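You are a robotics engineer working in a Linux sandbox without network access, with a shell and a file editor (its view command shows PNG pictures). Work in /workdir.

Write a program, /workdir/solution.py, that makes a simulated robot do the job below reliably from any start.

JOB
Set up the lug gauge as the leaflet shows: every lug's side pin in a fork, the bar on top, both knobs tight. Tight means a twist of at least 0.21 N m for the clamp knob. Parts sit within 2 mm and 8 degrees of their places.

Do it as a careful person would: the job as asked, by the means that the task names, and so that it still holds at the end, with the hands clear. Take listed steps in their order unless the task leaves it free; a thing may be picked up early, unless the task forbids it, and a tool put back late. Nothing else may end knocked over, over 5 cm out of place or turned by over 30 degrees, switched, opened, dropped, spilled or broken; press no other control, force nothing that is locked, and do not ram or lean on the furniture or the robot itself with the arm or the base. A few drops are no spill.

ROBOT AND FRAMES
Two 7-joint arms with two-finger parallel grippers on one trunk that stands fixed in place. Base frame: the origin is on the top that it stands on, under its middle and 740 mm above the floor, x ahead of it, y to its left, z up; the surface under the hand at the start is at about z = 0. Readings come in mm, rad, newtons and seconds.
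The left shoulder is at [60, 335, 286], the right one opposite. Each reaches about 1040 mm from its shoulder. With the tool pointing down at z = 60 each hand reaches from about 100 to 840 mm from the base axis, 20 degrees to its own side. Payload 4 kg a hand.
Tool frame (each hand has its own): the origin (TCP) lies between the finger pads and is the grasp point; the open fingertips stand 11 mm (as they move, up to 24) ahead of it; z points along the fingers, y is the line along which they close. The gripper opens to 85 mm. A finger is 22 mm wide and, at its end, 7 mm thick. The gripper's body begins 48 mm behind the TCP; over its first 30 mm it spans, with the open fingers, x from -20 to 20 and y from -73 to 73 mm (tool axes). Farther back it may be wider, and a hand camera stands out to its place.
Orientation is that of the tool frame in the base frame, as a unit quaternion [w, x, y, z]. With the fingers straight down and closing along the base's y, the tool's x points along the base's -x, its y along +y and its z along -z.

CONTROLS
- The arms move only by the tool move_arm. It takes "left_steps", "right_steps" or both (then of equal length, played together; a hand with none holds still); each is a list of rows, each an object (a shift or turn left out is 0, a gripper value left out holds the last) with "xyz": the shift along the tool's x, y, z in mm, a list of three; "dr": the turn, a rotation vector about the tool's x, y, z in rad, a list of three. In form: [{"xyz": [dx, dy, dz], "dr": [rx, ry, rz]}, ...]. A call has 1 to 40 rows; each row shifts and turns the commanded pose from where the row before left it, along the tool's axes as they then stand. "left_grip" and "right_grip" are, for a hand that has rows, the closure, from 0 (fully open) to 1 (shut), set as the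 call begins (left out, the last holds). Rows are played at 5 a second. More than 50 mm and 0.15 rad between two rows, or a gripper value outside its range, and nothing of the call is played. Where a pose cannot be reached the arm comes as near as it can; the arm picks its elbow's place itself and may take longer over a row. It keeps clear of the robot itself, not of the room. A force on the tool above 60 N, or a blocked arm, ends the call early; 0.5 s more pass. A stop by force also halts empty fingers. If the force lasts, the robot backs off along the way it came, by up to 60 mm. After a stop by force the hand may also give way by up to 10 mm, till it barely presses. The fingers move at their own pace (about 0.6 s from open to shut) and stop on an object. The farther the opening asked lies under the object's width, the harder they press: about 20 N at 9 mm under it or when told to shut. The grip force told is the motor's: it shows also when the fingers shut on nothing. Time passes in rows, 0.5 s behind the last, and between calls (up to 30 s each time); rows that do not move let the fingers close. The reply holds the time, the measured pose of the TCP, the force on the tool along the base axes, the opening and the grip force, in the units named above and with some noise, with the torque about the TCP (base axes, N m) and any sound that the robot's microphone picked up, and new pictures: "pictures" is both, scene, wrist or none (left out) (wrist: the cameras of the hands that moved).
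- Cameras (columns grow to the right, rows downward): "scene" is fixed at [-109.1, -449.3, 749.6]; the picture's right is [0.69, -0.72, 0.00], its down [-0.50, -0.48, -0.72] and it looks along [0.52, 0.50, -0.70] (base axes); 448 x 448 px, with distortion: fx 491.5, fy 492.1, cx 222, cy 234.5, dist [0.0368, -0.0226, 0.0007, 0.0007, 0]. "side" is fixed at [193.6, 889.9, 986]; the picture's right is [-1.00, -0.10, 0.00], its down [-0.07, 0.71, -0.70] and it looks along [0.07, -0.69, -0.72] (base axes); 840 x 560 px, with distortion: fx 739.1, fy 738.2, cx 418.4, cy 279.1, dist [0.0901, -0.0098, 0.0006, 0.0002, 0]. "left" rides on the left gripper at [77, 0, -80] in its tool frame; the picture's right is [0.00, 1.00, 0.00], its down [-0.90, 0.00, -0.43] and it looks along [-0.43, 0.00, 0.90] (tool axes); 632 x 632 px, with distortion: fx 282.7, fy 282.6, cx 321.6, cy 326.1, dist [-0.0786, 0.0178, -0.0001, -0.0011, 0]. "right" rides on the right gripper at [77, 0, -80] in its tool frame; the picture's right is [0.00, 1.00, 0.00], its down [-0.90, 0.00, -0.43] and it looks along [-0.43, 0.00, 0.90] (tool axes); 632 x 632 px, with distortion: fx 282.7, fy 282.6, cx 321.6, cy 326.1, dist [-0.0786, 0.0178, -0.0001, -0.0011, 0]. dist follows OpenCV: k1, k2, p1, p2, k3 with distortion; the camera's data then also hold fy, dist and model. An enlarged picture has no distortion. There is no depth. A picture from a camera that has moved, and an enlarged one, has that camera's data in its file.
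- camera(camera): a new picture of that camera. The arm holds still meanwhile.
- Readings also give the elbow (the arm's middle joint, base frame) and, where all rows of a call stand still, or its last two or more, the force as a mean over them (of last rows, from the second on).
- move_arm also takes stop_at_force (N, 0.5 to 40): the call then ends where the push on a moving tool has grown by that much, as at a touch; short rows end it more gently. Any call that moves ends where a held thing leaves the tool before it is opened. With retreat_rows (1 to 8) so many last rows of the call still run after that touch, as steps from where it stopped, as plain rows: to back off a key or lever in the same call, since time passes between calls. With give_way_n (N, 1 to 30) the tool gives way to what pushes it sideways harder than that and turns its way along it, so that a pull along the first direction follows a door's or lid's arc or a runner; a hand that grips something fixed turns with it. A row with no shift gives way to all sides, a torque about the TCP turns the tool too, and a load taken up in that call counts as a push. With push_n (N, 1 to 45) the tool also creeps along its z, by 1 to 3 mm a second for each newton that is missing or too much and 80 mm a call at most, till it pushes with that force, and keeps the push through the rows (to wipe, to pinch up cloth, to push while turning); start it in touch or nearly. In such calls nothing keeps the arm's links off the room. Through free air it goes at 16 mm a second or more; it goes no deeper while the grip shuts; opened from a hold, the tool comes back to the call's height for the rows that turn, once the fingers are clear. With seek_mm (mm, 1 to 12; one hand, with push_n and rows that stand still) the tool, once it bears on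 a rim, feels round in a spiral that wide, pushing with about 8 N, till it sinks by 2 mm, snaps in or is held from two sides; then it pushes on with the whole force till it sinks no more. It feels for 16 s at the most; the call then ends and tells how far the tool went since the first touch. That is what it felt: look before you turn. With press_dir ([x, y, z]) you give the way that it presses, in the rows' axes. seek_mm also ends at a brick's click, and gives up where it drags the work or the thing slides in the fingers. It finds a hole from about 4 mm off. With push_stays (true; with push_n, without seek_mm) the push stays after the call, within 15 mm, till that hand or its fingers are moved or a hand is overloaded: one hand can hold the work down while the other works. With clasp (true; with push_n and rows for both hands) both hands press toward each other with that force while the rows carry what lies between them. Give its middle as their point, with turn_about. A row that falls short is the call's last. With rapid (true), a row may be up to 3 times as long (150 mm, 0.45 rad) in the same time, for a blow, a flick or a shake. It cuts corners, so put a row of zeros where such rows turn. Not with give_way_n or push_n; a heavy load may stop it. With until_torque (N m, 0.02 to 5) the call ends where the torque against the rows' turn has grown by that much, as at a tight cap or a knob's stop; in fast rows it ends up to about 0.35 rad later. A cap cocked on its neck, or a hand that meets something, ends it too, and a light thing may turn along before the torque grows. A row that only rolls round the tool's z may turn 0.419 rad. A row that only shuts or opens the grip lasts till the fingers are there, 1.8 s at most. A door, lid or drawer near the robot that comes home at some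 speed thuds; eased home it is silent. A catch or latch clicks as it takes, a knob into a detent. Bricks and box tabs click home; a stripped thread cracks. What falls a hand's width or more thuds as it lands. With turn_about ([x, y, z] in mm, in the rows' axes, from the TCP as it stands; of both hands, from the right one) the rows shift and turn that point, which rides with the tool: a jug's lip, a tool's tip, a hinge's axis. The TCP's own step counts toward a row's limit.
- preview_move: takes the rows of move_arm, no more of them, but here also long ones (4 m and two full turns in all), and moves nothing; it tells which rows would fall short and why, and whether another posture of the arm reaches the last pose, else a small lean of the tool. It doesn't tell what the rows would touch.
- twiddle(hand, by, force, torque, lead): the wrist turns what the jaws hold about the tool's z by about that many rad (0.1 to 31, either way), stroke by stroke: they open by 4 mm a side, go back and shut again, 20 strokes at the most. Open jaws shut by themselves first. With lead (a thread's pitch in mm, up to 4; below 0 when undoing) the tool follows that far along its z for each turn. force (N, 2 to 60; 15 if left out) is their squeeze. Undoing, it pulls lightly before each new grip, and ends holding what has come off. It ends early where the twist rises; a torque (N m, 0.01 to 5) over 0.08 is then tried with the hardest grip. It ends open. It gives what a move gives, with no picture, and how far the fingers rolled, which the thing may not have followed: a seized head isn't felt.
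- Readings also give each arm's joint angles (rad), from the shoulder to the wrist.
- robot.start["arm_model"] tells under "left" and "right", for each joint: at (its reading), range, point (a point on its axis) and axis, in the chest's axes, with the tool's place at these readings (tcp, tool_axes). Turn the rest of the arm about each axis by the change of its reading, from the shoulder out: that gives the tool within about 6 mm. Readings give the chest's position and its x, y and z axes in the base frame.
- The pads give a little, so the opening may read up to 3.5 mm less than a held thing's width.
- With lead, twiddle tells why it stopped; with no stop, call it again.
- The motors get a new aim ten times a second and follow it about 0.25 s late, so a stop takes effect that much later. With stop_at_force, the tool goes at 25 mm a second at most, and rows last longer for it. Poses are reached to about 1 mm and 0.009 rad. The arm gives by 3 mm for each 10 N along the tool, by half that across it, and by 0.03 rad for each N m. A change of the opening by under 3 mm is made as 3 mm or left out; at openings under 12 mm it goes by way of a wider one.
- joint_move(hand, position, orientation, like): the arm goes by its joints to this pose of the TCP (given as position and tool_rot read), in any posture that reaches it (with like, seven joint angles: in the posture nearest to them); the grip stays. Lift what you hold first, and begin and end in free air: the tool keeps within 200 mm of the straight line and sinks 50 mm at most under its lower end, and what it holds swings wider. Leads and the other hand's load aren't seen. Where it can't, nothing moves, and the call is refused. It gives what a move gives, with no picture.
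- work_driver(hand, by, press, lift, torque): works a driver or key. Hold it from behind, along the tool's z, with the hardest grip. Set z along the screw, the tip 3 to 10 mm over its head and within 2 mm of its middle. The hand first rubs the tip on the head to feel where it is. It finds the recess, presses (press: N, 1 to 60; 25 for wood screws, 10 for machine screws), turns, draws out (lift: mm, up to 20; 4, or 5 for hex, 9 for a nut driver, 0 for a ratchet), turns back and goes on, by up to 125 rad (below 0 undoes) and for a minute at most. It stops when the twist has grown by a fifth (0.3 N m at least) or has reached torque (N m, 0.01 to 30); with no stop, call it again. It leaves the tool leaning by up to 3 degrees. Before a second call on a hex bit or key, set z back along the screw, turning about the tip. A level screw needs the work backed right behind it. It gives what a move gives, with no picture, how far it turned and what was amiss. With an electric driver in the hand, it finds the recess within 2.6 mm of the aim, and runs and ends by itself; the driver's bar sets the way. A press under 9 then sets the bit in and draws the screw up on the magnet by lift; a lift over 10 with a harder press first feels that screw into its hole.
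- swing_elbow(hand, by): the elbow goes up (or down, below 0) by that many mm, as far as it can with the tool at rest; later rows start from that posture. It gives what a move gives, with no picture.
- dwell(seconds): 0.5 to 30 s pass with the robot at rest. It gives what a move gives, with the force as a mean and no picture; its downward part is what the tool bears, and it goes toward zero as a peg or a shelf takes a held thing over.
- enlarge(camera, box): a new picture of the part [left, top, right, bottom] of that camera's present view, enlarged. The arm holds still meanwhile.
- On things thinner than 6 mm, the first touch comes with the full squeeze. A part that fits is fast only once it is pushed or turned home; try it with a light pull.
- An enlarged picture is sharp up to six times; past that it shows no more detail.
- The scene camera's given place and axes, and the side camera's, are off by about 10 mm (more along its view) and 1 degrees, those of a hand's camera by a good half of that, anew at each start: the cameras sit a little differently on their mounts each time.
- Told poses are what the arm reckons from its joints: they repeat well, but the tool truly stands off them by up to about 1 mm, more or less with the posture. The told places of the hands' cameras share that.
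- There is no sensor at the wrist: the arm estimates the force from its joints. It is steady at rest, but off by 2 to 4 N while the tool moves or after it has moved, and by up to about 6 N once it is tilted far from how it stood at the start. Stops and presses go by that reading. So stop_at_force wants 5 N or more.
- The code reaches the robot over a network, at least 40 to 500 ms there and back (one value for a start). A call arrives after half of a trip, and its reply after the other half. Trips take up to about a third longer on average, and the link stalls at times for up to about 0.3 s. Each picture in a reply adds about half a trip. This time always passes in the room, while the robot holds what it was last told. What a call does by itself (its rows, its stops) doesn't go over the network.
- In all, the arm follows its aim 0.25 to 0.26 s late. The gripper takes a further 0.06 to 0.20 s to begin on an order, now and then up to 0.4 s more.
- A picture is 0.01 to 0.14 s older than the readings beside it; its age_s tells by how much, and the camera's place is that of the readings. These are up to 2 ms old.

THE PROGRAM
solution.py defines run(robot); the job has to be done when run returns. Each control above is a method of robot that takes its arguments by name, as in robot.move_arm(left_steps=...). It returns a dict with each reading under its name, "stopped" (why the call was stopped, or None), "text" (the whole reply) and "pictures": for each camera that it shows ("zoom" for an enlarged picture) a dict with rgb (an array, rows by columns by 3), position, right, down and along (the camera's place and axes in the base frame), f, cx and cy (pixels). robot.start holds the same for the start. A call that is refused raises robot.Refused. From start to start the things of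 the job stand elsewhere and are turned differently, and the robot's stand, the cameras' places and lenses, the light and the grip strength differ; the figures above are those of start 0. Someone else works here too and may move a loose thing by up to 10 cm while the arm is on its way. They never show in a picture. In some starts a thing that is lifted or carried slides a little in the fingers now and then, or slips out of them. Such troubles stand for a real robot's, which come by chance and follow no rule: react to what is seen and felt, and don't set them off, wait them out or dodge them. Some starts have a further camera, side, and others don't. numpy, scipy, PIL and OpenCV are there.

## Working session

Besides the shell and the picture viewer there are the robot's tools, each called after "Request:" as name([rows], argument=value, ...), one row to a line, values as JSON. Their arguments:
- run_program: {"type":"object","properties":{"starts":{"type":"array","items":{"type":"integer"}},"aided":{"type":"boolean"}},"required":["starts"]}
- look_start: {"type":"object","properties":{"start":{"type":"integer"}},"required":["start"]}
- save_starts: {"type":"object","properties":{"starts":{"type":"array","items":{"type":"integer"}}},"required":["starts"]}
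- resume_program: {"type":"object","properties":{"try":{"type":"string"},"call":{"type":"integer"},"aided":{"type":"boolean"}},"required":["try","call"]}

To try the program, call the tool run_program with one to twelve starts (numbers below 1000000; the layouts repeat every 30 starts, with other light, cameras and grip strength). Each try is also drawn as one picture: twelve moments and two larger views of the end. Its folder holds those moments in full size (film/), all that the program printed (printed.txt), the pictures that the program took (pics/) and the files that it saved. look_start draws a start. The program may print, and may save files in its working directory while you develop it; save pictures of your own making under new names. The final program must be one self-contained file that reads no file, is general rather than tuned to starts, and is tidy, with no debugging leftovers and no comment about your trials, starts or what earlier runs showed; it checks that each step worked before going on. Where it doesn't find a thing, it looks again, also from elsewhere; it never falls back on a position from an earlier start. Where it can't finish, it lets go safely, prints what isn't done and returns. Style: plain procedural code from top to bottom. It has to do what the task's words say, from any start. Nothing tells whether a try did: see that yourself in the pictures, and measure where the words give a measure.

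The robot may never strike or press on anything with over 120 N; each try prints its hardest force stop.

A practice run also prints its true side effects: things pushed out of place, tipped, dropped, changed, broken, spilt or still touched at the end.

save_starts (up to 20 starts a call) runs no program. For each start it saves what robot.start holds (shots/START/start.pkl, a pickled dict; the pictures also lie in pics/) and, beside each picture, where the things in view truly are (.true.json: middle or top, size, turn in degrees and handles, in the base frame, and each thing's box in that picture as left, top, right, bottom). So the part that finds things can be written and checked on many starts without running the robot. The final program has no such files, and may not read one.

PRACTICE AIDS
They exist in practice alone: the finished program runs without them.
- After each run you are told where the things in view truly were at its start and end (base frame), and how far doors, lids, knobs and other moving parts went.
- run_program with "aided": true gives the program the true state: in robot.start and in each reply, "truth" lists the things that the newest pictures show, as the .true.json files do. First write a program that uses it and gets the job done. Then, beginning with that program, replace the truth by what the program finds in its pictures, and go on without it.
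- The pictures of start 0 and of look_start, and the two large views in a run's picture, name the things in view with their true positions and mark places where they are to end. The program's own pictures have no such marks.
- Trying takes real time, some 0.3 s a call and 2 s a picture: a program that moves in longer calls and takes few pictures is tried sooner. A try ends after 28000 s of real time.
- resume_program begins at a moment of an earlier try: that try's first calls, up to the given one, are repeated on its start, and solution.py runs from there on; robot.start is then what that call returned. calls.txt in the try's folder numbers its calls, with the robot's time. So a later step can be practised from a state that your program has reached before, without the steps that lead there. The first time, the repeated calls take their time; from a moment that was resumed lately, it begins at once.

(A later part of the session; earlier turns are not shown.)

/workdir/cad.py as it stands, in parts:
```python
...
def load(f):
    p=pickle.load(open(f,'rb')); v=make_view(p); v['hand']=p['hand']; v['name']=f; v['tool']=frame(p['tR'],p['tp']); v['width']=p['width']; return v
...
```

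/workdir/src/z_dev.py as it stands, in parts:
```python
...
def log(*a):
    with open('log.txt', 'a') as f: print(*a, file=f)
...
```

Request:
run_program(starts=[69,70,71,73,104,75,76,77,78,79,110,82])

```text
start 69: the program ran to its end; ended at 1010 s after 391 calls; force stops 0; side effects: none; picture: runs/033_start69/film.png
truly, at the start (base frame, mm): gauge base middle [385.0, 180.0, 42.0], turned -90.0 degrees; plated lug middle [490.0, 384.0, 18.0], turned -54.0 degrees; plated lug middle [346.0, 358.0, 22.0], turned 111.0 degrees; plated lug middle [318.0, 226.0, 18.0], turned 11.0 degrees; nest block middle [253.0, 280.0, 20.0], turned 86.0 degrees; plated lug middle [313.0, 47.0, 18.0], turned 166.0 degrees; plated lug middle [488.0, -25.0, 18.0], turned -2.0 degrees; plated lug middle [320.0, -23.0, 22.0], turned 18.0 degrees; nest block middle [254.0, 131.0, 20.0], turned -155.0 degrees; gauge bar middle [472.0, 180.0, 23.0], turned -90.0 degrees; clamp knob middle [309.0, 500.0, 18.0], turned -23.0 degrees; clamp knob middle [300.0, -160.0, 9.0], turned -72.0 degrees; gauge kit board middle [360.0, 180.0, 9.0], turned -90.0 degrees; gauge leaflet middle [620.0, 180.0, 133.0], turned -90.0 degrees; yellow cloth middle [369.0, -352.0, 18.0], its own corners [[302.0, -286.0, 1.0], [266.0, -371.0, 21.0], [469.0, -381.0, 3.0], [404.0, -250.0, 1.0]], 34% lying open
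truly, at the end (base frame, mm): gauge base middle [385.0, 180.0, 42.0], turned -90.0 degrees; plated lug middle [385.0, 202.0, 46.0], turned 179.0 degrees; plated lug middle [386.0, 267.0, 46.0], turned 179.0 degrees; plated lug middle [386.0, 235.0, 46.0], turned 179.0 degrees; nest block middle [383.0, 235.0, 36.0], turned -91.0 degrees; plated lug middle [386.0, 125.0, 46.0], turned 179.0 degrees; plated lug middle [386.0, 92.0, 46.0], turned 180.0 degrees; plated lug middle [386.0, 158.0, 46.0], turned -180.0 degrees; nest block middle [383.0, 125.0, 36.0], turned -90.0 degrees; gauge bar middle [395.0, 180.0, 55.0], turned -90.0 degrees; clamp knob middle [394.0, 52.0, 67.0], turned -66.0 degrees; clamp knob middle [394.0, 308.0, 67.0], turned -48.0 degrees; yellow cloth middle [369.0, -352.0, 18.0], its own corners [[302.0, -286.0, 1.0], [266.0, -371.0, 21.0], [469.0, -381.0, 3.0], [404.0, -250.0, 1.0]], 34% lying open; white tray middle [605.0, 730.0, 15.0], turned -90.0 degrees
Setback: the part is no longer where it was
The gauge is set up and both knobs are tight.

start 70: the program ran to its end; ended at 970 s after 392 calls; force stops 0; side effects: none; picture: runs/033_start70/film.png
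truly, at the start (base frame, mm): gauge base middle [387.0, -6.0, 42.0], turned -90.0 degrees; plated lug middle [465.0, 168.0, 21.0], turned 112.0 degrees; plated lug middle [405.0, 194.0, 22.0], turned 121.0 degrees; plated lug middle [313.0, 198.0, 22.0], turned 174.0 degrees; nest block middle [253.0, 84.0, 20.0], turned -157.0 degrees; plated lug middle [463.0, -220.0, 22.0], turned -46.0 degrees; plated lug middle [375.0, -211.0, 22.0], turned 160.0 degrees; plated lug middle [315.0, -211.0, 22.0], turned -174.0 degrees; nest block middle [269.0, -119.0, 20.0], turned -133.0 degrees; gauge bar middle [474.0, -5.0, 23.0], turned -90.0 degrees; clamp knob middle [399.0, 322.0, 18.0], turned 70.0 degrees; clamp knob middle [368.0, -326.0, 18.0], turned 91.0 degrees; gauge leaflet middle [629.0, -35.0, 133.0], turned -90.0 degrees; gauge kit board middle [362.0, -6.0, 9.0], turned -90.0 degrees; yellow cloth middle [369.0, -552.0, 18.0], its own corners [[302.0, -486.0, 1.0], [266.0, -571.0, 21.0], [469.0, -581.0, 3.0], [404.0, -450.0, 1.0]], 34% lying open
truly, at the end (base frame, mm): gauge base middle [387.0, -6.0, 42.0], turned -90.0 degrees; plated lug middle [388.0, 15.0, 46.0], turned -179.0 degrees; plated lug middle [388.0, 48.0, 46.0], turned -179.0 degrees; plated lug middle [388.0, 81.0, 46.0], turned -180.0 degrees; nest block middle [385.0, 49.0, 36.0], turned -90.0 degrees; plated lug middle [388.0, -61.0, 46.0], turned -179.0 degrees; plated lug middle [388.0, -28.0, 46.0], turned -179.0 degrees; plated lug middle [389.0, -94.0, 46.0], turned -180.0 degrees; nest block middle [385.0, -61.0, 36.0], turned -90.0 degrees; gauge bar middle [396.0, -6.0, 55.0], turned -90.0 degrees; clamp knob middle [396.0, 122.0, 67.0], turned -6.0 degrees; clamp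 knob middle [397.0, -134.0, 67.0], turned 65.0 degrees; yellow cloth middle [369.0, -552.0, 18.0], its own corners [[302.0, -486.0, 1.0], [266.0, -571.0, 21.0], [469.0, -581.0, 3.0], [404.0, -450.0, 1.0]], 34% lying open; white tray middle [605.0, 530.0, 15.0], turned -90.0 degrees
The gauge is set up and both knobs are tight.

start 71: the program ran to its end; ended at 1295 s after 458 calls; force stops 0; side effects: none; picture: runs/033_start71/film.png
truly, at the start (base frame, mm): gauge base middle [385.0, -20.0, 42.0], turned -90.0 degrees; plated lug middle [436.0, 185.0, 22.0], turned 166.0 degrees; plated lug middle [299.0, 130.0, 18.0], turned -83.0 degrees; plated lug middle [350.0, 170.0, 23.0], turned 27.0 degrees; nest block middle [248.0, 28.0, 20.0], turned 57.0 degrees; plated lug middle [490.0, -202.0, 18.0], turned 35.0 degrees; plated lug middle [379.0, -213.0, 22.0], turned 44.0 degrees; plated lug middle [294.0, -83.0, 18.0], turned 119.0 degrees; nest block middle [271.0, -153.0, 20.0], turned 177.0 degrees; gauge bar middle [472.0, -20.0, 23.0], turned -90.0 degrees; clamp knob middle [486.0, 204.0, 18.0], turned 145.0 degrees; clamp knob middle [446.0, -324.0, 18.0], turned -80.0 degrees; gauge leaflet middle [625.0, -37.0, 133.0], turned -92.0 degrees; gauge kit board middle [360.0, -20.0, 9.0], turned -90.0 degrees; yellow cloth middle [369.0, -552.0, 18.0], its own corners [[302.0, -486.0, 1.0], [266.0, -571.0, 21.0], [469.0, -581.0, 3.0], [404.0, -450.0, 1.0]], 34% lying open
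truly, at the end (base frame, mm): gauge base middle [385.0, -20.0, 42.0], turned -90.0 degrees; plated lug middle [386.0, 35.0, 46.0], turned -180.0 degrees; plated lug middle [385.0, 2.0, 46.0], turned -180.0 degrees; plated lug middle [386.0, 68.0, 46.0], turned -180.0 degrees; nest block middle [383.0, 35.0, 36.0], turned -90.0 degrees; plated lug middle [386.0, -41.0, 46.0], turned -180.0 degrees; plated lug middle [386.0, -107.0, 46.0], turned -180.0 degrees; plated lug middle [386.0, -75.0, 46.0], turned -180.0 degrees; nest block middle [383.0, -75.0, 36.0], turned -90.0 degrees; gauge bar middle [394.0, -19.0, 55.0], turned -90.0 degrees; clamp knob middle [394.0, -148.0, 67.0], turned 11.0 degrees; clamp knob middle [394.0, 108.0, 67.0], turned -44.0 degrees; yellow cloth middle [369.0, -552.0, 18.0], its own corners [[302.0, -486.0, 1.0], [266.0, -571.0, 21.0], [469.0, -581.0, 3.0], [404.0, -450.0, 1.0]], 34% lying open; white tray middle [605.0, 530.0, 15.0], turned -90.0 degrees
Setback: stopped in row 14 (right hand): the held thing left the tool; the commanded pose is now the measured one
The gauge is set up and both knobs are tight.

start 73: the program ran to its end; ended at 1020 s after 393 calls; force stops 0; side effects: none; picture: runs/033_start73/film.png
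truly, at the start (base frame, mm): gauge base middle [329.0, 78.0, 42.0], turned -91.0 degrees; plated lug middle [441.0, 266.0, 18.0], turned 66.0 degrees; plated lug middle [381.0, 255.0, 22.0], turned 24.0 degrees; plated lug middle [259.0, 229.0, 18.0], turned 55.0 degrees; nest block middle [174.0, 259.0, 20.0], turned 57.0 degrees; plated lug middle [422.0, -135.0, 18.0], turned -23.0 degrees; plated lug middle [276.0, -130.0, 22.0], turned -129.0 degrees; plated lug middle [261.0, -25.0, 18.0], turned 89.0 degrees; nest block middle [161.0, -38.0, 20.0], turned 57.0 degrees; gauge bar middle [416.0, 77.0, 23.0], turned -91.0 degrees; clamp knob middle [268.0, 408.0, 18.0], turned -78.0 degrees; clamp knob middle [236.0, -184.0, 18.0], turned 11.0 degrees; gauge leaflet middle [570.0, 80.0, 133.0], turned -90.0 degrees; gauge kit board middle [304.0, 78.0, 9.0], turned -91.0 degrees; white tray middle [555.0, 630.0, 15.0], turned -90.0 degrees
truly, at the end (base frame, mm): gauge base middle [329.0, 78.0, 42.0], turned -90.0 degrees; plated lug middle [330.0, 133.0, 46.0], turned 179.0 degrees; plated lug middle [330.0, 166.0, 46.0], turned 180.0 degrees; plated lug middle [330.0, 100.0, 46.0], turned 180.0 degrees; nest block middle [327.0, 133.0, 36.0], turned -90.0 degrees; plated lug middle [329.0, 55.0, 46.0], turned 179.0 degrees; plated lug middle [329.0, 22.0, 46.0], turned 179.0 degrees; plated lug middle [329.0, -10.0, 46.0], turned 179.0 degrees; nest block middle [326.0, 23.0, 36.0], turned -91.0 degrees; gauge bar middle [338.0, 78.0, 55.0], turned -91.0 degrees; clamp knob middle [337.0, -50.0, 67.0], turned -113.0 degrees; clamp knob middle [339.0, 206.0, 68.0], turned -9.0 degrees; yellow cloth middle [319.0, -452.0, 18.0], its own corners [[252.0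, -386.0, 1.0], [216.0, -471.0, 21.0], [420.0, -481.0, 3.0], [354.0, -350.0, 1.0]], 34% lying open; white tray middle [555.0, 630.0, 15.0], turned -90.0 degrees
Setback: the part is no longer where it was
The gauge is set up and both knobs are tight.

start 104: the program ran to its end; ended at 1042 s after 453 calls; force stops 0; side effects: none; picture: runs/033_start104/film.png
truly, at the start (base frame, mm): gauge base middle [320.0, 140.0, 42.0], turned -90.0 degrees; plated lug middle [372.0, 345.0, 22.0], turned 166.0 degrees; plated lug middle [310.0, 313.0, 21.0], turned 162.0 degrees; plated lug middle [247.0, 345.0, 22.0], turned 174.0 degrees; nest block middle [179.0, 292.0, 20.0], turned 176.0 degrees; plated lug middle [335.0, -42.0, 19.0], turned 120.0 degrees; plated lug middle [283.0, -55.0, 22.0], turned -84.0 degrees; plated lug middle [418.0, -59.0, 18.0], turned -87.0 degrees; nest block middle [200.0, 3.0, 20.0], turned 53.0 degrees; gauge bar middle [407.0, 140.0, 23.0], turned -90.0 degrees; clamp knob middle [349.0, 451.0, 18.0], turned -62.0 degrees; clamp knob middle [308.0, -232.0, 8.0], turned -111.0 degrees; gauge leaflet middle [571.0, 117.0, 133.0], turned -89.0 degrees; gauge kit board middle [295.0, 140.0, 9.0], turned -90.0 degrees; white tray middle [555.0, 680.0, 15.0], turned -90.0 degrees
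truly, at the end (base frame, mm): gauge base middle [320.0, 140.0, 42.0], turned -90.0 degrees; plated lug middle [321.0, 195.0, 46.0], turned 180.0 degrees; plated lug middle [321.0, 162.0, 46.0], turned -180.0 degrees; plated lug middle [321.0, 228.0, 46.0], turned 180.0 degrees; nest block middle [318.0, 195.0, 36.0], turned -90.0 degrees; plated lug middle [321.0, 52.0, 46.0], turned -180.0 degrees; plated lug middle [321.0, 86.0, 46.0], turned 180.0 degrees; plated lug middle [320.0, 118.0, 46.0], turned -180.0 degrees; nest block middle [318.0, 85.0, 36.0], turned -90.0 degrees; gauge bar middle [329.0, 141.0, 55.0], turned -90.0 degrees; clamp knob middle [329.0, 268.0, 67.0], turned 178.0 degrees; clamp knob middle [329.0, 12.0, 67.0], turned 7.0 degrees; yellow cloth middle [319.0, -402.0, 18.0], its own corners [[252.0, -336.0, 1.0], [216.0, -421.0, 21.0], [419.0, -431.0, 3.0], [354.0, -300.0, 1.0]], 34% lying open; white tray middle [555.0, 680.0, 15.0], turned -90.0 degrees
The gauge is set up and both knobs are tight.

start 75: the program ran to its end; ended at 970 s after 375 calls; force stops 0; side effects: none; picture: runs/033_start75/film.png
truly, at the start (base frame, mm): gauge base middle [385.0, -20.0, 42.0], turned -90.0 degrees; plated lug middle [436.0, 185.0, 22.0], turned 166.0 degrees; plated lug middle [372.0, 185.0, 22.0], turned -160.0 degrees; plated lug middle [312.0, 185.0, 22.0], turned 174.0 degrees; nest block middle [206.0, 92.0, 18.0], turned 6.0 degrees; plated lug middle [463.0, -210.0, 21.0], turned -142.0 degrees; plated lug middle [313.0, -177.0, 18.0], turned 84.0 degrees; plated lug middle [391.0, -218.0, 22.0], turned -18.0 degrees; nest block middle [278.0, -95.0, 20.0], turned -90.0 degrees; gauge bar middle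 [472.0, -20.0, 23.0], turned -90.0 degrees; clamp knob middle [288.0, 278.0, 18.0], turned -50.0 degrees; clamp knob middle [400.0, -334.0, 18.0], turned 167.0 degrees; gauge leaflet middle [620.0, -20.0, 133.0], turned -90.0 degrees; gauge kit board middle [360.0, -20.0, 9.0], turned -90.0 degrees
truly, at the end (base frame, mm): gauge base middle [385.0, -20.0, 42.0], turned -90.0 degrees; plated lug middle [385.0, 35.0, 46.0], turned 180.0 degrees; plated lug middle [386.0, 68.0, 46.0], turned 180.0 degrees; plated lug middle [386.0, 2.0, 46.0], turned 180.0 degrees; nest block middle [383.0, 35.0, 36.0], turned -90.0 degrees; plated lug middle [385.0, -74.0, 46.0], turned 180.0 degrees; plated lug middle [385.0, -108.0, 46.0], turned 180.0 degrees; plated lug middle [385.0, -42.0, 46.0], turned -180.0 degrees; nest block middle [382.0, -75.0, 36.0], turned -90.0 degrees; gauge bar middle [394.0, -19.0, 55.0], turned -90.0 degrees; clamp knob middle [394.0, -148.0, 67.0], turned -119.0 degrees; clamp knob middle [394.0, 108.0, 67.0], turned -172.0 degrees; yellow cloth middle [369.0, -552.0, 18.0], its own corners [[302.0, -486.0, 1.0], [266.0, -571.0, 21.0], [470.0, -581.0, 3.0], [404.0, -450.0, 1.0]], 34% lying open; white tray middle [605.0, 530.0, 15.0], turned -90.0 degrees
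The gauge is set up and both knobs are tight.

start 76: the program ran to its end; ended at 1105 s after 424 calls; force stops 0; side effects: none; picture: runs/033_start76/film.png
truly, at the start (base frame, mm): gauge base middle [331.0, 19.0, 42.0], turned -90.0 degrees; plated lug middle [412.0, 234.0, 22.0], turned 14.0 degrees; plated lug middle [319.0, 224.0, 22.0], turned -160.0 degrees; plated lug middle [250.0, 34.0, 18.0], turned -126.0 degrees; nest block middle [160.0, 224.0, 18.0], turned -96.0 degrees; plated lug middle [433.0, -172.0, 18.0], turned -36.0 degrees; plated lug middle [316.0, -186.0, 22.0], turned 160.0 degrees; plated lug middle [241.0, -150.0, 22.0], turned 164.0 degrees; nest block middle [227.0, -23.0, 20.0], turned -180.0 degrees; gauge bar middle [418.0, 18.0, 23.0], turned -90.0 degrees; clamp knob middle [290.0, 302.0, 18.0], turned -74.0 degrees; clamp knob middle [323.0, -236.0, 18.0], turned -58.0 degrees; gauge leaflet middle [573.0, 38.0, 133.0], turned -92.0 degrees; gauge kit board middle [306.0, 19.0, 9.0], turned -90.0 degrees; yellow cloth middle [319.0, -502.0, 18.0], its own corners [[252.0, -436.0, 1.0], [216.0, -521.0, 21.0], [419.0, -531.0, 3.0], [354.0, -400.0, 1.0]], 34% lying open
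truly, at the end (base frame, mm): gauge base middle [332.0, 19.0, 42.0], turned -90.0 degrees; plated lug middle [333.0, 107.0, 46.0], turned -180.0 degrees; plated lug middle [332.0, 74.0, 46.0], turned 179.0 degrees; plated lug middle [332.0, 41.0, 46.0], turned 180.0 degrees; nest block middle [330.0, 74.0, 36.0], turned -90.0 degrees; plated lug middle [332.0, -37.0, 46.0], turned 180.0 degrees; plated lug middle [332.0, -4.0, 46.0], turned 180.0 degrees; plated lug middle [331.0, -70.0, 46.0], turned -180.0 degrees; nest block middle [329.0, -37.0, 36.0], turned -91.0 degrees; gauge bar middle [341.0, 19.0, 55.0], turned -90.0 degrees; clamp knob middle [340.0, -109.0, 67.0], turned -133.0 degrees; clamp knob middle [341.0, 147.0, 67.0], turned 160.0 degrees; yellow cloth middle [319.0, -502.0, 18.0], its own corners [[252.0, -436.0, 1.0], [216.0, -521.0, 21.0], [419.0, -531.0, 3.0], [354.0, -400.0, 1.0]], 34% lying open; white tray middle [555.0, 580.0, 15.0], turned -90.0 degrees
Setback: stopped in row 13 (left hand): the held thing left the tool; the commanded pose is now the measured one
The gauge is set up and both knobs are tight.

start 77: the program ran to its end; ended at 879 s after 362 calls; force stops 0; side effects: none; picture: runs/033_start77/film.png
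truly, at the start (base frame, mm): gauge base middle [385.0, -20.0, 42.0], turned -90.0 degrees; plated lug middle [469.0, 164.0, 21.0], turned 167.0 degrees; plated lug middle [411.0, 199.0, 22.0], turned 145.0 degrees; plated lug middle [336.0, 157.0, 20.0], turned -133.0 degrees; nest block middle [278.0, 55.0, 20.0], turned -90.0 degrees; plated lug middle [436.0, -210.0, 22.0], turned 124.0 degrees; plated lug middle [301.0, -191.0, 22.0], turned 165.0 degrees; plated lug middle [487.0, -236.0, 18.0], turned 116.0 degrees; nest block middle [254.0, -52.0, 20.0], turned -2.0 degrees; gauge bar middle [472.0, -20.0, 23.0], turned -90.0 degrees; clamp knob middle [360.0, 296.0, 18.0], turned 12.0 degrees; clamp knob middle [410.0, -287.0, 18.0], turned 172.0 degrees; gauge leaflet middle [623.0, -86.0, 133.0], turned -89.0 degrees; gauge kit board middle [360.0, -20.0, 9.0], turned -90.0 degrees; yellow cloth middle [369.0, -552.0, 18.0], its own corners [[302.0, -486.0, 1.0], [266.0, -571.0, 21.0], [469.0, -581.0, 3.0], [404.0, -450.0, 1.0]], 34% lying open
truly, at the end (base frame, mm): gauge base middle [385.0, -20.0, 42.0], turned -90.0 degrees; plated lug middle [385.0, 68.0, 46.0], turned -180.0 degrees; plated lug middle [385.0, 35.0, 46.0], turned -180.0 degrees; plated lug middle [385.0, 2.0, 46.0], turned -180.0 degrees; nest block middle [382.0, 35.0, 36.0], turned -90.0 degrees; plated lug middle [385.0, -41.0, 46.0], turned -179.0 degrees; plated lug middle [385.0, -107.0, 46.0], turned 180.0 degrees; plated lug middle [386.0, -74.0, 46.0], turned -179.0 degrees; nest block middle [382.0, -75.0, 36.0], turned -90.0 degrees; gauge bar middle [394.0, -20.0, 55.0], turned -90.0 degrees; clamp knob middle [394.0, -148.0, 67.0], turned -142.0 degrees; clamp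 knob middle [394.0, 108.0, 67.0], turned -169.0 degrees; yellow cloth middle [369.0, -552.0, 18.0], its own corners [[302.0, -486.0, 1.0], [266.0, -571.0, 21.0], [469.0, -581.0, 3.0], [404.0, -450.0, 1.0]], 34% lying open; white tray middle [605.0, 530.0, 15.0], turned -90.0 degrees
The gauge is set up and both knobs are tight.

start 78: the program ran to its end; ended at 1060 s after 399 calls; force stops 0; side effects: none; picture: runs/033_start78/film.png
truly, at the start (base frame, mm): gauge base middle [285.0, 80.0, 42.0], turned -90.0 degrees; plated lug middle [205.0, 121.0, 18.0], turned 62.0 degrees; plated lug middle [394.0, 259.0, 18.0], turned 129.0 degrees; plated lug middle [212.0, 285.0, 22.0], turned 174.0 degrees; nest block middle [112.0, 217.0, 19.0], turned -39.0 degrees; plated lug middle [390.0, -140.0, 18.0], turned -120.0 degrees; plated lug middle [345.0, -109.0, 22.0], turned -91.0 degrees; plated lug middle [196.0, -87.0, 18.0], turned 177.0 degrees; nest block middle [167.0, 18.0, 20.0], turned 158.0 degrees; gauge bar middle [372.0, 80.0, 23.0], turned -90.0 degrees; clamp knob middle [270.0, 441.0, 8.0], turned -143.0 degrees; clamp knob middle [332.0, -239.0, 18.0], turned 155.0 degrees; gauge leaflet middle [532.0, 31.0, 133.0], turned -90.0 degrees; gauge kit board middle [260.0, 80.0, 9.0], turned -90.0 degrees; white tray middle [505.0, 630.0, 15.0], turned -90.0 degrees
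truly, at the end (base frame, mm): gauge base middle [285.0, 80.0, 42.0], turned -90.0 degrees; plated lug middle [286.0, 134.0, 46.0], turned 180.0 degrees; plated lug middle [285.0, 102.0, 46.0], turned 180.0 degrees; plated lug middle [285.0, 167.0, 46.0], turned -180.0 degrees; nest block middle [283.0, 134.0, 36.0], turned -90.0 degrees; plated lug middle [285.0, 25.0, 46.0], turned -180.0 degrees; plated lug middle [285.0, 58.0, 46.0], turned -180.0 degrees; plated lug middle [285.0, -8.0, 46.0], turned -180.0 degrees; nest block middle [282.0, 25.0, 36.0], turned -90.0 degrees; gauge bar middle [294.0, 80.0, 55.0], turned -90.0 degrees; clamp knob middle [294.0, -48.0, 67.0], turned 150.0 degrees; clamp knob middle [294.0, 208.0, 68.0], turned 62.0 degrees; white tray middle [505.0, 630.0, 15.0], turned -90.0 degrees; yellow cloth middle [269.0, -452.0, 18.0], its own corners [[202.0, -386.0, 1.0], [166.0, -471.0, 21.0], [369.0, -481.0, 3.0], [304.0, -350.0, 1.0]], 34% lying open
Setback: the part is no longer where it was
The gauge is set up and both knobs are tight.

start 79: the program ran to its end; ended at 1075 s after 394 calls; force stops 0; side effects: none; picture: runs/033_start79/film.png
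truly, at the start (base frame, mm): gauge base middle [337.0, 33.0, 42.0], turned -89.0 degrees; plated lug middle [389.0, 213.0, 22.0], turned 29.0 degrees; plated lug middle [322.0, 237.0, 22.0], turned -159.0 degrees; plated lug middle [271.0, 202.0, 21.0], turned 98.0 degrees; nest block middle [179.0, 202.0, 20.0], turned -75.0 degrees; plated lug middle [269.0, -44.0, 18.0], turned 165.0 degrees; plated lug middle [404.0, -177.0, 22.0], turned 35.0 degrees; plated lug middle [307.0, -158.0, 22.0], turned 127.0 degrees; nest block middle [199.0, -65.0, 20.0], turned 90.0 degrees; gauge bar middle [424.0, 34.0, 23.0], turned -89.0 degrees; clamp knob middle [389.0, 298.0, 18.0], turned -146.0 degrees; clamp knob middle [311.0, -214.0, 18.0], turned 120.0 degrees; gauge leaflet middle [570.0, 30.0, 133.0], turned -90.0 degrees; gauge kit board middle [312.0, 33.0, 9.0], turned -89.0 degrees; white tray middle [555.0, 580.0, 15.0], turned -90.0 degrees
truly, at the end (base frame, mm): gauge base middle [337.0, 33.0, 42.0], turned -89.0 degrees; plated lug middle [337.0, 120.0, 46.0], turned 180.0 degrees; plated lug middle [337.0, 88.0, 46.0], turned -180.0 degrees; plated lug middle [337.0, 55.0, 46.0], turned -180.0 degrees; nest block middle [334.0, 88.0, 36.0], turned -89.0 degrees; plated lug middle [339.0, -54.0, 46.0], turned -179.0 degrees; plated lug middle [338.0, -22.0, 46.0], turned -180.0 degrees; plated lug middle [338.0, 11.0, 46.0], turned -179.0 degrees; nest block middle [336.0, -22.0, 36.0], turned -89.0 degrees; gauge bar middle [346.0, 33.0, 55.0], turned -89.0 degrees; clamp knob middle [344.0, 161.0, 67.0], turned 143.0 degrees; clamp knob middle [348.0, -95.0, 67.0], turned 70.0 degrees; yellow cloth middle [319.0, -502.0, 18.0], its own corners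 [[252.0, -436.0, 1.0], [216.0, -521.0, 21.0], [419.0, -531.0, 3.0], [354.0, -400.0, 1.0]], 34% lying open; white tray middle [555.0, 580.0, 15.0], turned -90.0 degrees
The gauge is set up and both knobs are tight.

start 110: the program ran to its end; ended at 935 s after 361 calls; force stops 0; side effects: none; picture: runs/033_start110/film.png
truly, at the start (base frame, mm): gauge base middle [335.0, -70.0, 42.0], turned -90.0 degrees; plated lug middle [386.0, 135.0, 22.0], turned 166.0 degrees; plated lug middle [322.0, 135.0, 22.0], turned -160.0 degrees; plated lug middle [430.0, 115.0, 18.0], turned -169.0 degrees; nest block middle [171.0, 128.0, 20.0], turned 13.0 degrees; plated lug middle [362.0, -269.0, 24.0], turned 6.0 degrees; plated lug middle [254.0, -73.0, 18.0], turned 180.0 degrees; plated lug middle [424.0, -248.0, 18.0], turned 141.0 degrees; nest block middle [234.0, -164.0, 20.0], turned -59.0 degrees; gauge bar middle [422.0, -70.0, 23.0], turned -90.0 degrees; clamp knob middle [339.0, 285.0, 8.0], turned 146.0 degrees; clamp knob middle [279.0, -346.0, 18.0], turned 99.0 degrees; gauge leaflet middle [571.0, -72.0, 133.0], turned -91.0 degrees; gauge kit board middle [310.0, -70.0, 9.0], turned -90.0 degrees; white tray middle [555.0, 480.0, 15.0], turned -90.0 degrees; yellow cloth middle [319.0, -602.0, 18.0], its own corners [[252.0, -536.0, 1.0], [216.0, -621.0, 21.0], [419.0, -631.0, 3.0], [354.0, -500.0, 1.0]], 34% lying open
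truly, at the end (base frame, mm): gauge base middle [335.0, -70.0, 42.0], turned -90.0 degrees; plated lug middle [335.0, -16.0, 46.0], turned -179.0 degrees; plated lug middle [336.0, 17.0, 46.0], turned 180.0 degrees; plated lug middle [335.0, -49.0, 46.0], turned 180.0 degrees; nest block middle [332.0, -16.0, 36.0], turned -90.0 degrees; plated lug middle [335.0, -126.0, 46.0], turned -180.0 degrees; plated lug middle [336.0, -158.0, 46.0], turned 180.0 degrees; plated lug middle [336.0, -93.0, 46.0], turned -180.0 degrees; nest block middle [333.0, -125.0, 36.0], turned -90.0 degrees; gauge bar middle [345.0, -70.0, 55.0], turned -90.0 degrees; clamp knob middle [344.0, -198.0, 67.0], turned 9.0 degrees; clamp knob middle [344.0, 58.0, 67.0], turned 26.0 degrees; yellow cloth middle [319.0, -602.0, 18.0], its own corners [[252.0, -536.0, 1.0], [216.0, -621.0, 21.0], [419.0, -631.0, 3.0], [354.0, -500.0, 1.0]], 34% lying open; white tray middle [555.0, 480.0, 15.0], turned -90.0 degrees
The gauge is set up and both knobs are tight.

start 82: the program ran to its end; ended at 1134 s after 415 calls; force stops 0; side effects: none; picture: runs/033_start82/film.png
truly, at the start (base frame, mm): gauge base middle [285.0, 30.0, 42.0], turned -90.0 degrees; plated lug middle [202.0, 185.0, 18.0], turned 17.0 degrees; plated lug middle [386.0, 219.0, 18.0], turned 47.0 degrees; plated lug middle [273.0, 205.0, 22.0], turned -95.0 degrees; nest block middle [93.0, 179.0, 15.0], turned 80.0 degrees; plated lug middle [382.0, -140.0, 18.0], turned -88.0 degrees; plated lug middle [268.0, -145.0, 18.0], turned -178.0 degrees; plated lug middle [207.0, -131.0, 18.0], turned -142.0 degrees; nest block middle [125.0, -94.0, 20.0], turned 94.0 degrees; gauge bar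 middle [372.0, 30.0, 23.0], turned -90.0 degrees; clamp knob middle [379.0, 307.0, 18.0], turned 37.0 degrees; clamp knob middle [212.0, -220.0, 18.0], turned 38.0 degrees; gauge leaflet middle [522.0, 18.0, 133.0], turned -88.0 degrees; gauge kit board middle [260.0, 30.0, 9.0], turned -90.0 degrees; white tray middle [505.0, 580.0, 15.0], turned -90.0 degrees
truly, at the end (base frame, mm): gauge base middle [285.0, 30.0, 42.0], turned -90.0 degrees; plated lug middle [285.0, 117.0, 46.0], turned -179.0 degrees; plated lug middle [285.0, 85.0, 46.0], turned 180.0 degrees; plated lug middle [285.0, 52.0, 46.0], turned 180.0 degrees; nest block middle [282.0, 85.0, 36.0], turned -90.0 degrees; plated lug middle [286.0, -57.0, 46.0], turned 180.0 degrees; plated lug middle [286.0, 8.0, 46.0], turned 180.0 degrees; plated lug middle [286.0, -25.0, 46.0], turned 180.0 degrees; nest block middle [283.0, -25.0, 36.0], turned -90.0 degrees; gauge bar middle [294.0, 30.0, 55.0], turned -90.0 degrees; clamp knob middle [294.0, -98.0, 67.0], turned -103.0 degrees; clamp knob middle [294.0, 158.0, 67.0], turned -36.0 degrees; yellow cloth middle [269.0, -502.0, 18.0], its own corners [[202.0, -436.0, 1.0], [166.0, -521.0, 21.0], [369.0, -531.0, 3.0], [304.0, -400.0, 1.0]], 34% lying open; white tray middle [505.0, 580.0, 15.0], turned -90.0 degrees
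Setback: the part is no longer where it was
Setback: the part is not between the fingers
The gauge is set up and both knobs are tight.
```

```bash
cd /workdir && cp -r src src_bak6; cat > ks.sh <<'EOF'
for d in runs/$1_*; do echo "${d#runs/} grip $(grep -m1 '^grip' $d/log.txt | awk '{print $3}') : $(grep '^twiddle 6 ' $d/log.txt | sed -E 's/twiddle 6 ([0-9.]+).*rolled: ([-0-9.]+).*strokes: ([0-9]+).(.*)/\1:\2\/\3\4/; s/, .stopped.*torque asked for.\]/T/; s/\]//' | tr '\n' ' ') catch $(grep -c catch $d/log.txt) feel $(grep -c '  feel' $d/log.txt)"; done
EOF
sh ks.sh 033; sed -n '/===== bar/,/===== knob/p' runs/033_start104/log.txt | cut -c1-150; grep -c . runs/033_start104/log.txt; grep -E "^(=====|plan|mark)" runs/033_start104/log.txt | cut -c1-110
```

```text
033_start104 grip 37.8 : 0.34:2.845/3T 0.34:0.349/2T 0.34:0.017/2T  catch 2 feel 2
033_start110 grip 34.1 : 0.34:4.189/6T 0.34:0.297/2T 0.34:0.017/2T  catch 2 feel 1
033_start69 grip 31.1 : 0.34:0.471/2T 0.34:0.489/2T 0.34:0.995/4T  catch 2 feel 1
033_start70 grip 38.6 : 0.34:2.339/3T 0.34:0.017/2T 0.34:0.017/2T  catch 2 feel 2
033_start71 grip 24.1 : 0.34:0.82/2T 0.34:6.004/3 0.34:4.555/5T 0.34:4.206/4T  catch 2 feel 1
033_start73 grip 24.4 : 0.34:0.82/2T 0.34:0.524/2T 0.34:4.555/4T  catch 2 feel 1
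033_start75 grip 38.2 : 0.34:1.728/3T 0.34:0.017/2T 0.34:0.017/2T  catch 2 feel 2
033_start76 grip 21.6 : 0.34:3.334/3T 0.34:0.506/2T 0.34:4.66/5T  catch 2 feel 3
033_start77 grip 36.2 : 0.34:1.71/3T 0.34:0.035/2T 0.34:0.035/2T  catch 2 feel 0
033_start78 grip 27.5 : 0.34:0.646/2T 0.34:0.209/2T 0.34:0.017/2T  catch 2 feel 0
033_start79 grip 32.5 : 0.34:3.089/3T 0.34:0.017/2T 0.34:0.297/2T  catch 2 feel 2
033_start82 grip 29.9 : 0.34:3.002/3T 0.34:0.279/2T 0.34:6.004/3 0.34:5.201/5T  catch 2 feel 0
===== bar 329.2
close bar left [407.9 139.4  17.9  89.8   1.1] 0.83
seated [ 0.02  0.02 -0.15] [-0.66  0.26  0.64] 0.65
seated [-0.25 -0.21  0.15] [-0.37  0.39 -0.02] 0.7
seated [-0.04 -0.02  0.17] [-0.13  0.35 -0.64] 0.64
seated [ 0.2  -0.25  0.05] [ 0.3   0.37 -0.36] 0.62
seated [-0.24 -0.2   0.22] [ 0.2   0.34 -0.63] 0.68
seated [-0.01  0.11  0.23] [-0.03  0.32  0.11] 0.72
plan left 0.0 pitch 0 tcp [ 0.    0.   26.19] open 28 twist -1.07 -0.95 span 410.0
pregrasp [-0.94 -0.04  0.33] [-0.14 -0.22 -0.01] 0.84
  press [0.13 0.3  0.01] [-4. -1. -2.] [-0.4, -1.9, -0.5]
grip 18.0 38.0 [-0.5, -2.1, -0.3]
hover 40 held [-0.07  0.04 -0.24] [0.02 0.25 0.06] 0.67 base [-0.39  0.19  0.22] 0.03 0.64 18.0
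hover 28 held [-0.13  0.    0.19] [-0.01 -0.16 -0.01] 0.69 base [ 0.19 -0.01  0.22] 0.04 0.66 18.0
  settle [-0.81  0.15  0.27] [2. 1. 3.]
  settle [-0.11 -0.06  0.17] [2. 1. 3.]
  catch 3.5 [-7.05 -4.41] 0.67 [-0.1, 0.9, 0.6] [ 0. -2. -1.]
  catch 6.5 [-9.46 -8.99] 0.65 [0.2, 0.0, 0.1] [-0.  1. -0.]
STOP stopped in row 1 (left hand): the force on the tool changed by as much as was asked; the commanded pose now lies on the row's line, as far along 
  press [  0.16   0.08 -10.93] [-3.  2.  0.] [0.5, 1.5, 2.5]
lack 10.93
STOP stopped in row 1 (left hand): the force on the tool changed by as much as was asked; the commanded pose now lies on the row's line, as far along 
  press [  0.26   0.08 -10.93] [-3.  2.  0.] [0.6, 1.6, 1.8]
lack 10.93
  feel [-0.71  0.55 -0.83] [ 0. 16.  0.] [-0.1, -0.5, 0.3] stopped in row 3 (left hand): it sank and bears again, or is held from two sides; the comma
lack 0.83
seated [0.72 0.27 0.64] [-0.4  -0.12 -0.03] 0.8
mark step 235 d 62
===== knob 396.3
279
mark step 19 d 2
===== red 32.7
plan left 4.6 pitch -30 tcp [-0.11  0.   26.2 ] open 61 twist 0.13 1.51 span 278.0
mark step 40 d 8
===== white 91.1
plan left 0.6 pitch 0 tcp [ 0.    0.   23.55] open 61 twist 2.09 -0.81 span 363.0
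mark step 62 d 14
===== gold 128.8
plan left 2.8 pitch 0 tcp [ 0.   2.5 30.1] open 17 twist -1.71 -0.98 span 327.0
mark step 83 d 20
===== gold 160.1
plan left 2.9 pitch 0 tcp [ 0.   2.5 30.1] open 17 twist -1.82 -1.07 span 324.0
mark step 105 d 26
===== gold 192.5
plan left 7.6 pitch 0 tcp [-4.59  2.5  29.61] open 17 twist -1.66 -1.17 span 269.0
mark step 129 d 32
===== black 228.7
plan left 2.7 pitch 0 tcp [ 0.  -2.5 30.1] open 17 twist 0.89 -0.91 span 523.0
mark step 151 d 38
===== black 260.0
plan left 5.4 pitch 0 tcp [ 0.  8. 29.] open 17 twist 1.46 -0.82 span 392.0
mark step 176 d 44
===== black 297.0
plan left 2.9 pitch 0 tcp [ 0.  -2.5 30.1] open 17 twist -1.51 -0.78 span 430.0
mark step 198 d 50
===== bar 329.2
plan left 0.0 pitch 0 tcp [ 0.    0.   26.19] open 28 twist -1.07 -0.95 span 410.0
mark step 235 d 62
===== knob 396.3
plan left 0.0 pitch 0 tcp [ 0.   0.  29.6] open 38.8 twist 1.42 0.5 span 312.0
mark step 262 d 68
===== knob 437.8
plan left 2.7 pitch 7 tcp [-2.31  0.62 29.46] open 38.8 twist 1.12 -0.67 span 601.0
plan left 0.0 pitch 0 tcp [ 0.   0.  29.6] open 38.8 twist -0.27 -1.48 span 343.0
mark clamp 356 d 77
mark down 429 d 88
```

```bash
cd /workdir && sed -n '/mark step 262/,/mark clamp/p' runs/033_start104/log.txt | grep -v "^$" | cut -c1-230 | awk '{k=substr($0,1,45)} k!=p{print} {p=k}' | head -30; grep -c preview runs/03[23]_*/log.txt | tr '\n' ' ' | sed 's/runs\///g; s/\/log.txt//g'
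```

```text
mark step 262 d 68
===== knob 437.8
close knob right [ 308.8 -231.8   -0.     8.8    1.4] 0.67
preview right hand would fall short: row 30, 31, 32, 33, 34, 35 (row 30: joint 1 at its end (1 is at the shoulder); short by 17.0 mm and 0.122 rad; another posture of the arm reaches the last pose)
preview right hand would fall short: row 25, 26, 27, 28, 29 (row 25: joint 1 at its end (1 is at the shoulder); short by 5.0 mm and 0.017 rad; another posture of the arm reaches the last pose)
preview right hand would fall short: row 21, 22, 23, 24 (row 21: joint 1 at its end (1 is at the shoulder); short by 32.0 mm and 0.052 rad; another posture of the arm reaches the last pose)
preview right hand would fall short: row 16, 17, 19 (row 16: joint 1 at its end (1 is at the shoulder); short by 34.0 mm and 0.017 rad; another posture of the arm reaches the last pose)
preview right hand would fall short: row 14, 15, 16, 17 (row 14: joint 1 at its end (1 is at the shoulder); short by 35.0 mm and 0.105 rad; another posture of the arm reaches the last pose)
preview right hand would fall short: row 19, 20, 21, 22, 23 (row 19: joint 1 at its end (1 is at the shoulder); short by 21.0 mm and 0.105 rad; another posture of the arm reaches the last pose)
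preview right hand would fall short: row 26, 27, 28, 29, 30, 31 (row 26: joint 1 at its end (1 is at the shoulder); short by 18.0 mm and 0.122 rad; another posture of the arm reaches the last pose)
preview right hand would fall short: row 28, 29, 30, 31, 32, 33, 34, 35, 36 (row 28: joint 1 at its end (1 is at the shoulder); short by 19.0 mm and 0.105 rad; another posture of the arm reaches the last pose)
preview right hand would fall short: row 27, 28, 29, 30, 31, 32, 33, 34 (row 27: joint 1 at its end (1 is at the shoulder); short by 23.0 mm and 0.122 rad; another posture of the arm reaches the last pose)
preview right hand would fall short: row 20, 21, 22, 23, 24, 25, 26 (row 20: joint 1 at its end (1 is at the shoulder); short by 13.0 mm and 0.017 rad; another posture of the arm reaches the last pose)
preview right hand would fall short: row 15, 16, 17, 18, 19, 20, 21 (row 15: joint 1 at its end (1 is at the shoulder); short by 16.0 mm and 0.017 rad; another posture of the arm reaches the last pose)
preview right hand would fall short: row 13, 14, 15, 16, 17, 18, 19 (row 13: joint 1 at its end (1 is at the shoulder); short by 16.0 mm and 0.035 rad; another posture of the arm reaches the last pose)
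preview right hand would fall short: row 17, 18, 19, 20, 21, 22, 23, 24 (row 17: joint 1 at its end (1 is at the shoulder); short by 10.0 mm and 0.035 rad; another posture of the arm reaches the last pose)
preview right hand would fall short: row 24, 25, 26, 27, 28, 29, 30, 31, 32 (row 24: joint 1 at its end (1 is at the shoulder); short by 19.0 mm and 0.105 rad; another posture of the arm reaches the last pose)
preview right hand would fall short: row 27, 28, 29, 30, 31, 32, 33, 34, 35, 36 (row 27: joint 1 at its end (1 is at the shoulder); short by 8.0 mm and 0.052 rad; another posture of the arm reaches the last pose)
preview right hand would fall short: row 24, 25, 26, 27, 28, 29, 30, 31 (row 24: joint 1 at its end (1 is at the shoulder); short by 11.0 mm and 0.052 rad; another posture of the arm reaches the last pose)
preview right hand would fall short: row 29, 30, 31, 32, 33, 34, 35, 36, 37, 38, 39 (row 29: joint 1 at its end (1 is at the shoulder); short by 3.0 mm and 0.017 rad; another posture of the arm reaches the last pose)
preview right hand would fall short: row 30, 31, 32, 33, 34, 35, 36, 37, 38, 39 (row 30: joint 1 at its end (1 is at the shoulder); short by 20.0 mm and 0.175 rad; another posture of the arm reaches the last pose)
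preview right hand would fall short: row 29, 30, 31, 32, 33, 34, 35, 36, 37, 38, 39 (row 29: joint 1 at its end (1 is at the shoulder); short by 10.0 mm and 0.052 rad; another posture of the arm reaches the last pose)
preview right hand would fall short: row 30, 31, 32, 33, 34, 35, 36, 37, 38, 39 (row 30: joint 1 at its end (1 is at the shoulder); short by 16.0 mm and 0.14 rad; another posture of the arm reaches the last pose)
preview right hand would fall short: row 29, 30, 31, 32, 33, 34, 35, 36, 37, 38, 39 (row 29: joint 1 at its end (1 is at the shoulder); short by 8.0 mm and 0.035 rad; another posture of the arm reaches the last pose)
preview right hand would fall short: row 20, 21, 22, 23, 24, 25, 26, 27, 28, 29, 30, 31, 32, 33, 34, 35, 36 (row 20: joint 1 at its end (1 is at the shoulder); short by 5.0 mm and 0.035 rad; another posture of the arm reaches the 
preview right hand would fall short: row 18, 19, 20, 21, 22, 23, 24, 25, 26, 27, 28, 29, 30, 31, 32, 33, 34 (row 18: joint 1 at its end (1 is at the shoulder); short by 5.0 mm and 0.035 rad; another posture of the arm reaches the 
preview right hand would fall short: row 37, 38, 39 (row 37: joint 1 at its end (1 is at the shoulder); short by 21.0 mm and 0.07 rad; another posture of the arm reaches the last pose)
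plan left 2.7 pitch 7 tcp [-2.31  0.62 29.46] open 38.8 twist 1.12 -0.67 span 601.0
pregrasp [-0.92 -0.61  0.11] [-0.18  0.4  -0.39] 0.72
  press [-1.4   0.01  0.63] [3. 2. 2.] [0.2, -1.0, -0.4]
032_start60:0 032_start61:0 032_start62:0 032_start63:0 032_start64:0 032_start65:0 032_start66:0 032_start67:0 032_start68:0 032_start72:0 032_start80:0 032_start81:0 033_start104:25 033_start110:0 033_start69:0 033_start70:0 033_start71:0 033_start73:0 033_start75:0 033_start76:0 033_start77:0 033_start78:0 033_start79:0 033_start82:0 
```

```bash
cd /workdir && python - <<'EOF'
import pickle,glob,numpy as np
np.set_printoptions(precision=2,suppress=True,linewidth=200)
def ms(r): return sorted(glob.glob(f'{r}/mark*.pkl'),key=lambda f:int(f.split('mark')[-1][:-4]))
for m in ms('runs/033_start104'):
    n=pickle.load(open(m,'rb'))[0]['now']; print(m[-11:],np.array(n['left_joint angles']),np.array(n['right_joint angles']),n['right_position'])
s=pickle.load(open('shots/0/start.pkl','rb')); print([j['range'] for j in s['arm_model']['right']['joints']] if 'joints' in s['arm_model']['right'] else s['arm_model']['right'])
for r in sorted(glob.glob('runs/03[23]_*')):
    Q=np.array([[pickle.load(open(m,'rb'))[0]['now'][h+'_joint angles'] for h in('left','right')] for m in ms(r)])
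    print(r[5:],'L q1',Q[:,0,0].min().round(1),Q[:,0,0].max().round(1),'q3',abs(Q[:,0,2]).max().round(1),'R q1',Q[:,1,0].min().round(1),Q[:,1,0].max().round(1),'q3',abs(Q[:,1,2]).max().round(1))
EOF
```

```text
/mark19.pkl [ 0.85  0.18  0.04  2.16 -0.01  0.8  -0.15] [ 1.48 -0.71  1.61  1.72  0.71  1.44  0.02] [358.4, -599.6, 261.0]
/mark40.pkl [ 0.2   0.52  0.43  2.47 -1.23  0.77 -0.22] [ 1.48 -0.71  1.61  1.72  0.71  1.44  0.02] [358.6, -599.5, 260.9]
/mark62.pkl [ 0.53  0.51 -0.3   2.11  0.27  0.56  0.55] [ 1.48 -0.71  1.61  1.72  0.71  1.44  0.02] [358.5, -599.6, 260.9]
/mark83.pkl [ 0.4   0.38 -0.25  2.24  0.24  0.5   0.73] [ 1.48 -0.71  1.61  1.72  0.71  1.44  0.02] [358.5, -599.5, 260.9]
mark105.pkl [ 0.26  0.38 -0.29  2.26  0.2   0.52  0.88] [ 1.48 -0.71  1.61  1.72  0.71  1.44  0.02] [358.5, -599.6, 260.9]
mark129.pkl [ 0.15  0.39 -0.26  2.23  0.12  0.59  1.09] [ 1.48 -0.71  1.61  1.72  0.71  1.44  0.02] [358.5, -599.6, 260.9]
mark151.pkl [ 0.48  0.42 -0.22  2.15  0.17  0.58  0.76] [ 1.48 -0.71  1.61  1.72  0.71  1.44  0.02] [358.5, -599.5, 260.9]
mark176.pkl [ 0.48  0.48 -0.34  2.06  0.25  0.64  0.58] [ 1.48 -0.71  1.61  1.72  0.71  1.44  0.02] [358.6, -599.5, 260.9]
mark198.pkl [ 0.53  0.5  -0.35  2.03  0.29  0.64  0.49] [ 1.48 -0.71  1.61  1.72  0.71  1.44  0.02] [358.5, -599.6, 260.9]
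mark235.pkl [ 0.25  0.42 -0.45  2.17  0.29  0.61  0.67] [ 1.48 -0.71  1.61  1.72  0.71  1.43  0.02] [358.5, -599.5, 260.9]
mark262.pkl [ 0.48  0.27  0.31  2.33 -0.15  0.56 -0.05] [ 1.48 -0.71  1.61  1.72  0.71  1.43  0.02] [358.5, -599.6, 261.0]
mark356.pkl [ 0.98  0.5   0.16  1.9  -0.12  0.75 -0.75] [ 1.93 -0.29  2.6   1.71  0.17  1.18  0.62] [359.3, -599.6, 261.6]
mark429.pkl [ 0.39  0.34  0.2   2.36 -0.15  0.45  0.25] [ 1.92 -0.3   2.57  1.71  0.17  1.18  0.61] [359.3, -599.7, 261.6]
{'at': [-0.56741, 0.57509, -1.22522, 1.53554, 0.54454, 1.41459, 2.44992], 'range': [[-3.05433, 3.05433], [-2.19911, 2.19911], [-3.05433, 3.05433], [0.03491, 2.53073], [-3.05433, 3.05433], [-2.04204, 2.04204], [-3.05433, 3.05433]], 'point': [[60.0, -330.0, -128.3], [57.1, -334.5, 0.0], [150.2, -401.4, 176.6], [243.6, -458.4, 356.4], [399.1, -322.6, 327.4], [479.7, -255.7, 311.0], [479.7, -255.5, 143.6]], 'axis': [[0.0, 0.0, 1.0], [0.5375, 0.8433, 0.0], [-0.4587, 0.2924, -0.8391], [-0.4837, 0.71, 0.5118], [-0.7611, -0.63, 0.1546], [-0.6376, 0.7703, 0.0], [-0.0007, -0.0006, 1.0]], 'slides': [False, False, False, False, False, False, False], 'tcp': [479.8, -255.4, 1.5], 'tool_axes': [[-1.0, 0.0003, -0.0007], [0.0003, 1.0, 0.0006], [0.0007, 0.0006, -1.0]]}
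032_start60 L q1 -0.6 1.2 q3 0.7 R q1 -0.3 1.1 q3 1.0
032_start61 L q1 -0.5 1.0 q3 0.8 R q1 -0.2 1.1 q3 0.7
032_start62 L q1 -0.3 0.8 q3 0.6 R q1 -0.7 1.0 q3 1.1
032_start63 L q1 -0.7 0.7 q3 0.5 R q1 -0.6 1.1 q3 0.8
032_start64 L q1 -0.5 1.3 q3 0.9 R q1 -0.3 1.3 q3 0.7
032_start65 L q1 -0.6 0.9 q3 0.7 R q1 -0.5 1.0 q3 1.0
032_start66 L q1 -0.5 1.2 q3 0.8 R q1 -0.4 1.2 q3 0.9
032_start67 L q1 -1.1 0.6 q3 1.1 R q1 -0.7 1.6 q3 1.8
032_start68 L q1 -0.6 1.1 q3 0.9 R q1 -0.5 1.0 q3 0.9
032_start72 L q1 -0.7 0.9 q3 0.8 R q1 -0.4 1.1 q3 0.8
032_start80 L q1 -0.5 1.3 q3 0.8 R q1 -0.2 1.0 q3 0.8
032_start81 L q1 -0.4 1.2 q3 0.7 R q1 -0.4 1.1 q3 1.0
033_start104 L q1 0.1 1.0 q3 0.4 R q1 1.5 1.9 q3 2.6
033_start110 L q1 -0.4 1.2 q3 0.8 R q1 -0.4 1.0 q3 0.7
033_start69 L q1 -0.3 1.1 q3 0.6 R q1 1.5 1.9 q3 2.6
033_start70 L q1 -0.5 0.7 q3 0.8 R q1 -0.5 1.1 q3 0.8
033_start71 L q1 -0.5 1.2 q3 1.2 R q1 -0.3 1.1 q3 0.7
033_start73 L q1 -0.7 1.0 q3 0.6 R q1 -0.4 1.3 q3 0.9
033_start75 L q1 -0.6 0.9 q3 0.8 R q1 -0.2 1.0 q3 1.0
033_start76 L q1 -0.5 1.0 q3 0.4 R q1 -0.2 1.2 q3 0.8
033_start77 L q1 -0.4 1.1 q3 0.7 R q1 -0.3 1.0 q3 1.0
033_start78 L q1 -0.5 0.9 q3 0.7 R q1 -0.5 1.6 q3 2.0
033_start79 L q1 -0.3 1.2 q3 0.8 R q1 -0.5 1.1 q3 0.9
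033_start82 L q1 -0.8 1.2 q3 0.7 R q1 -0.5 0.9 q3 1.0
```

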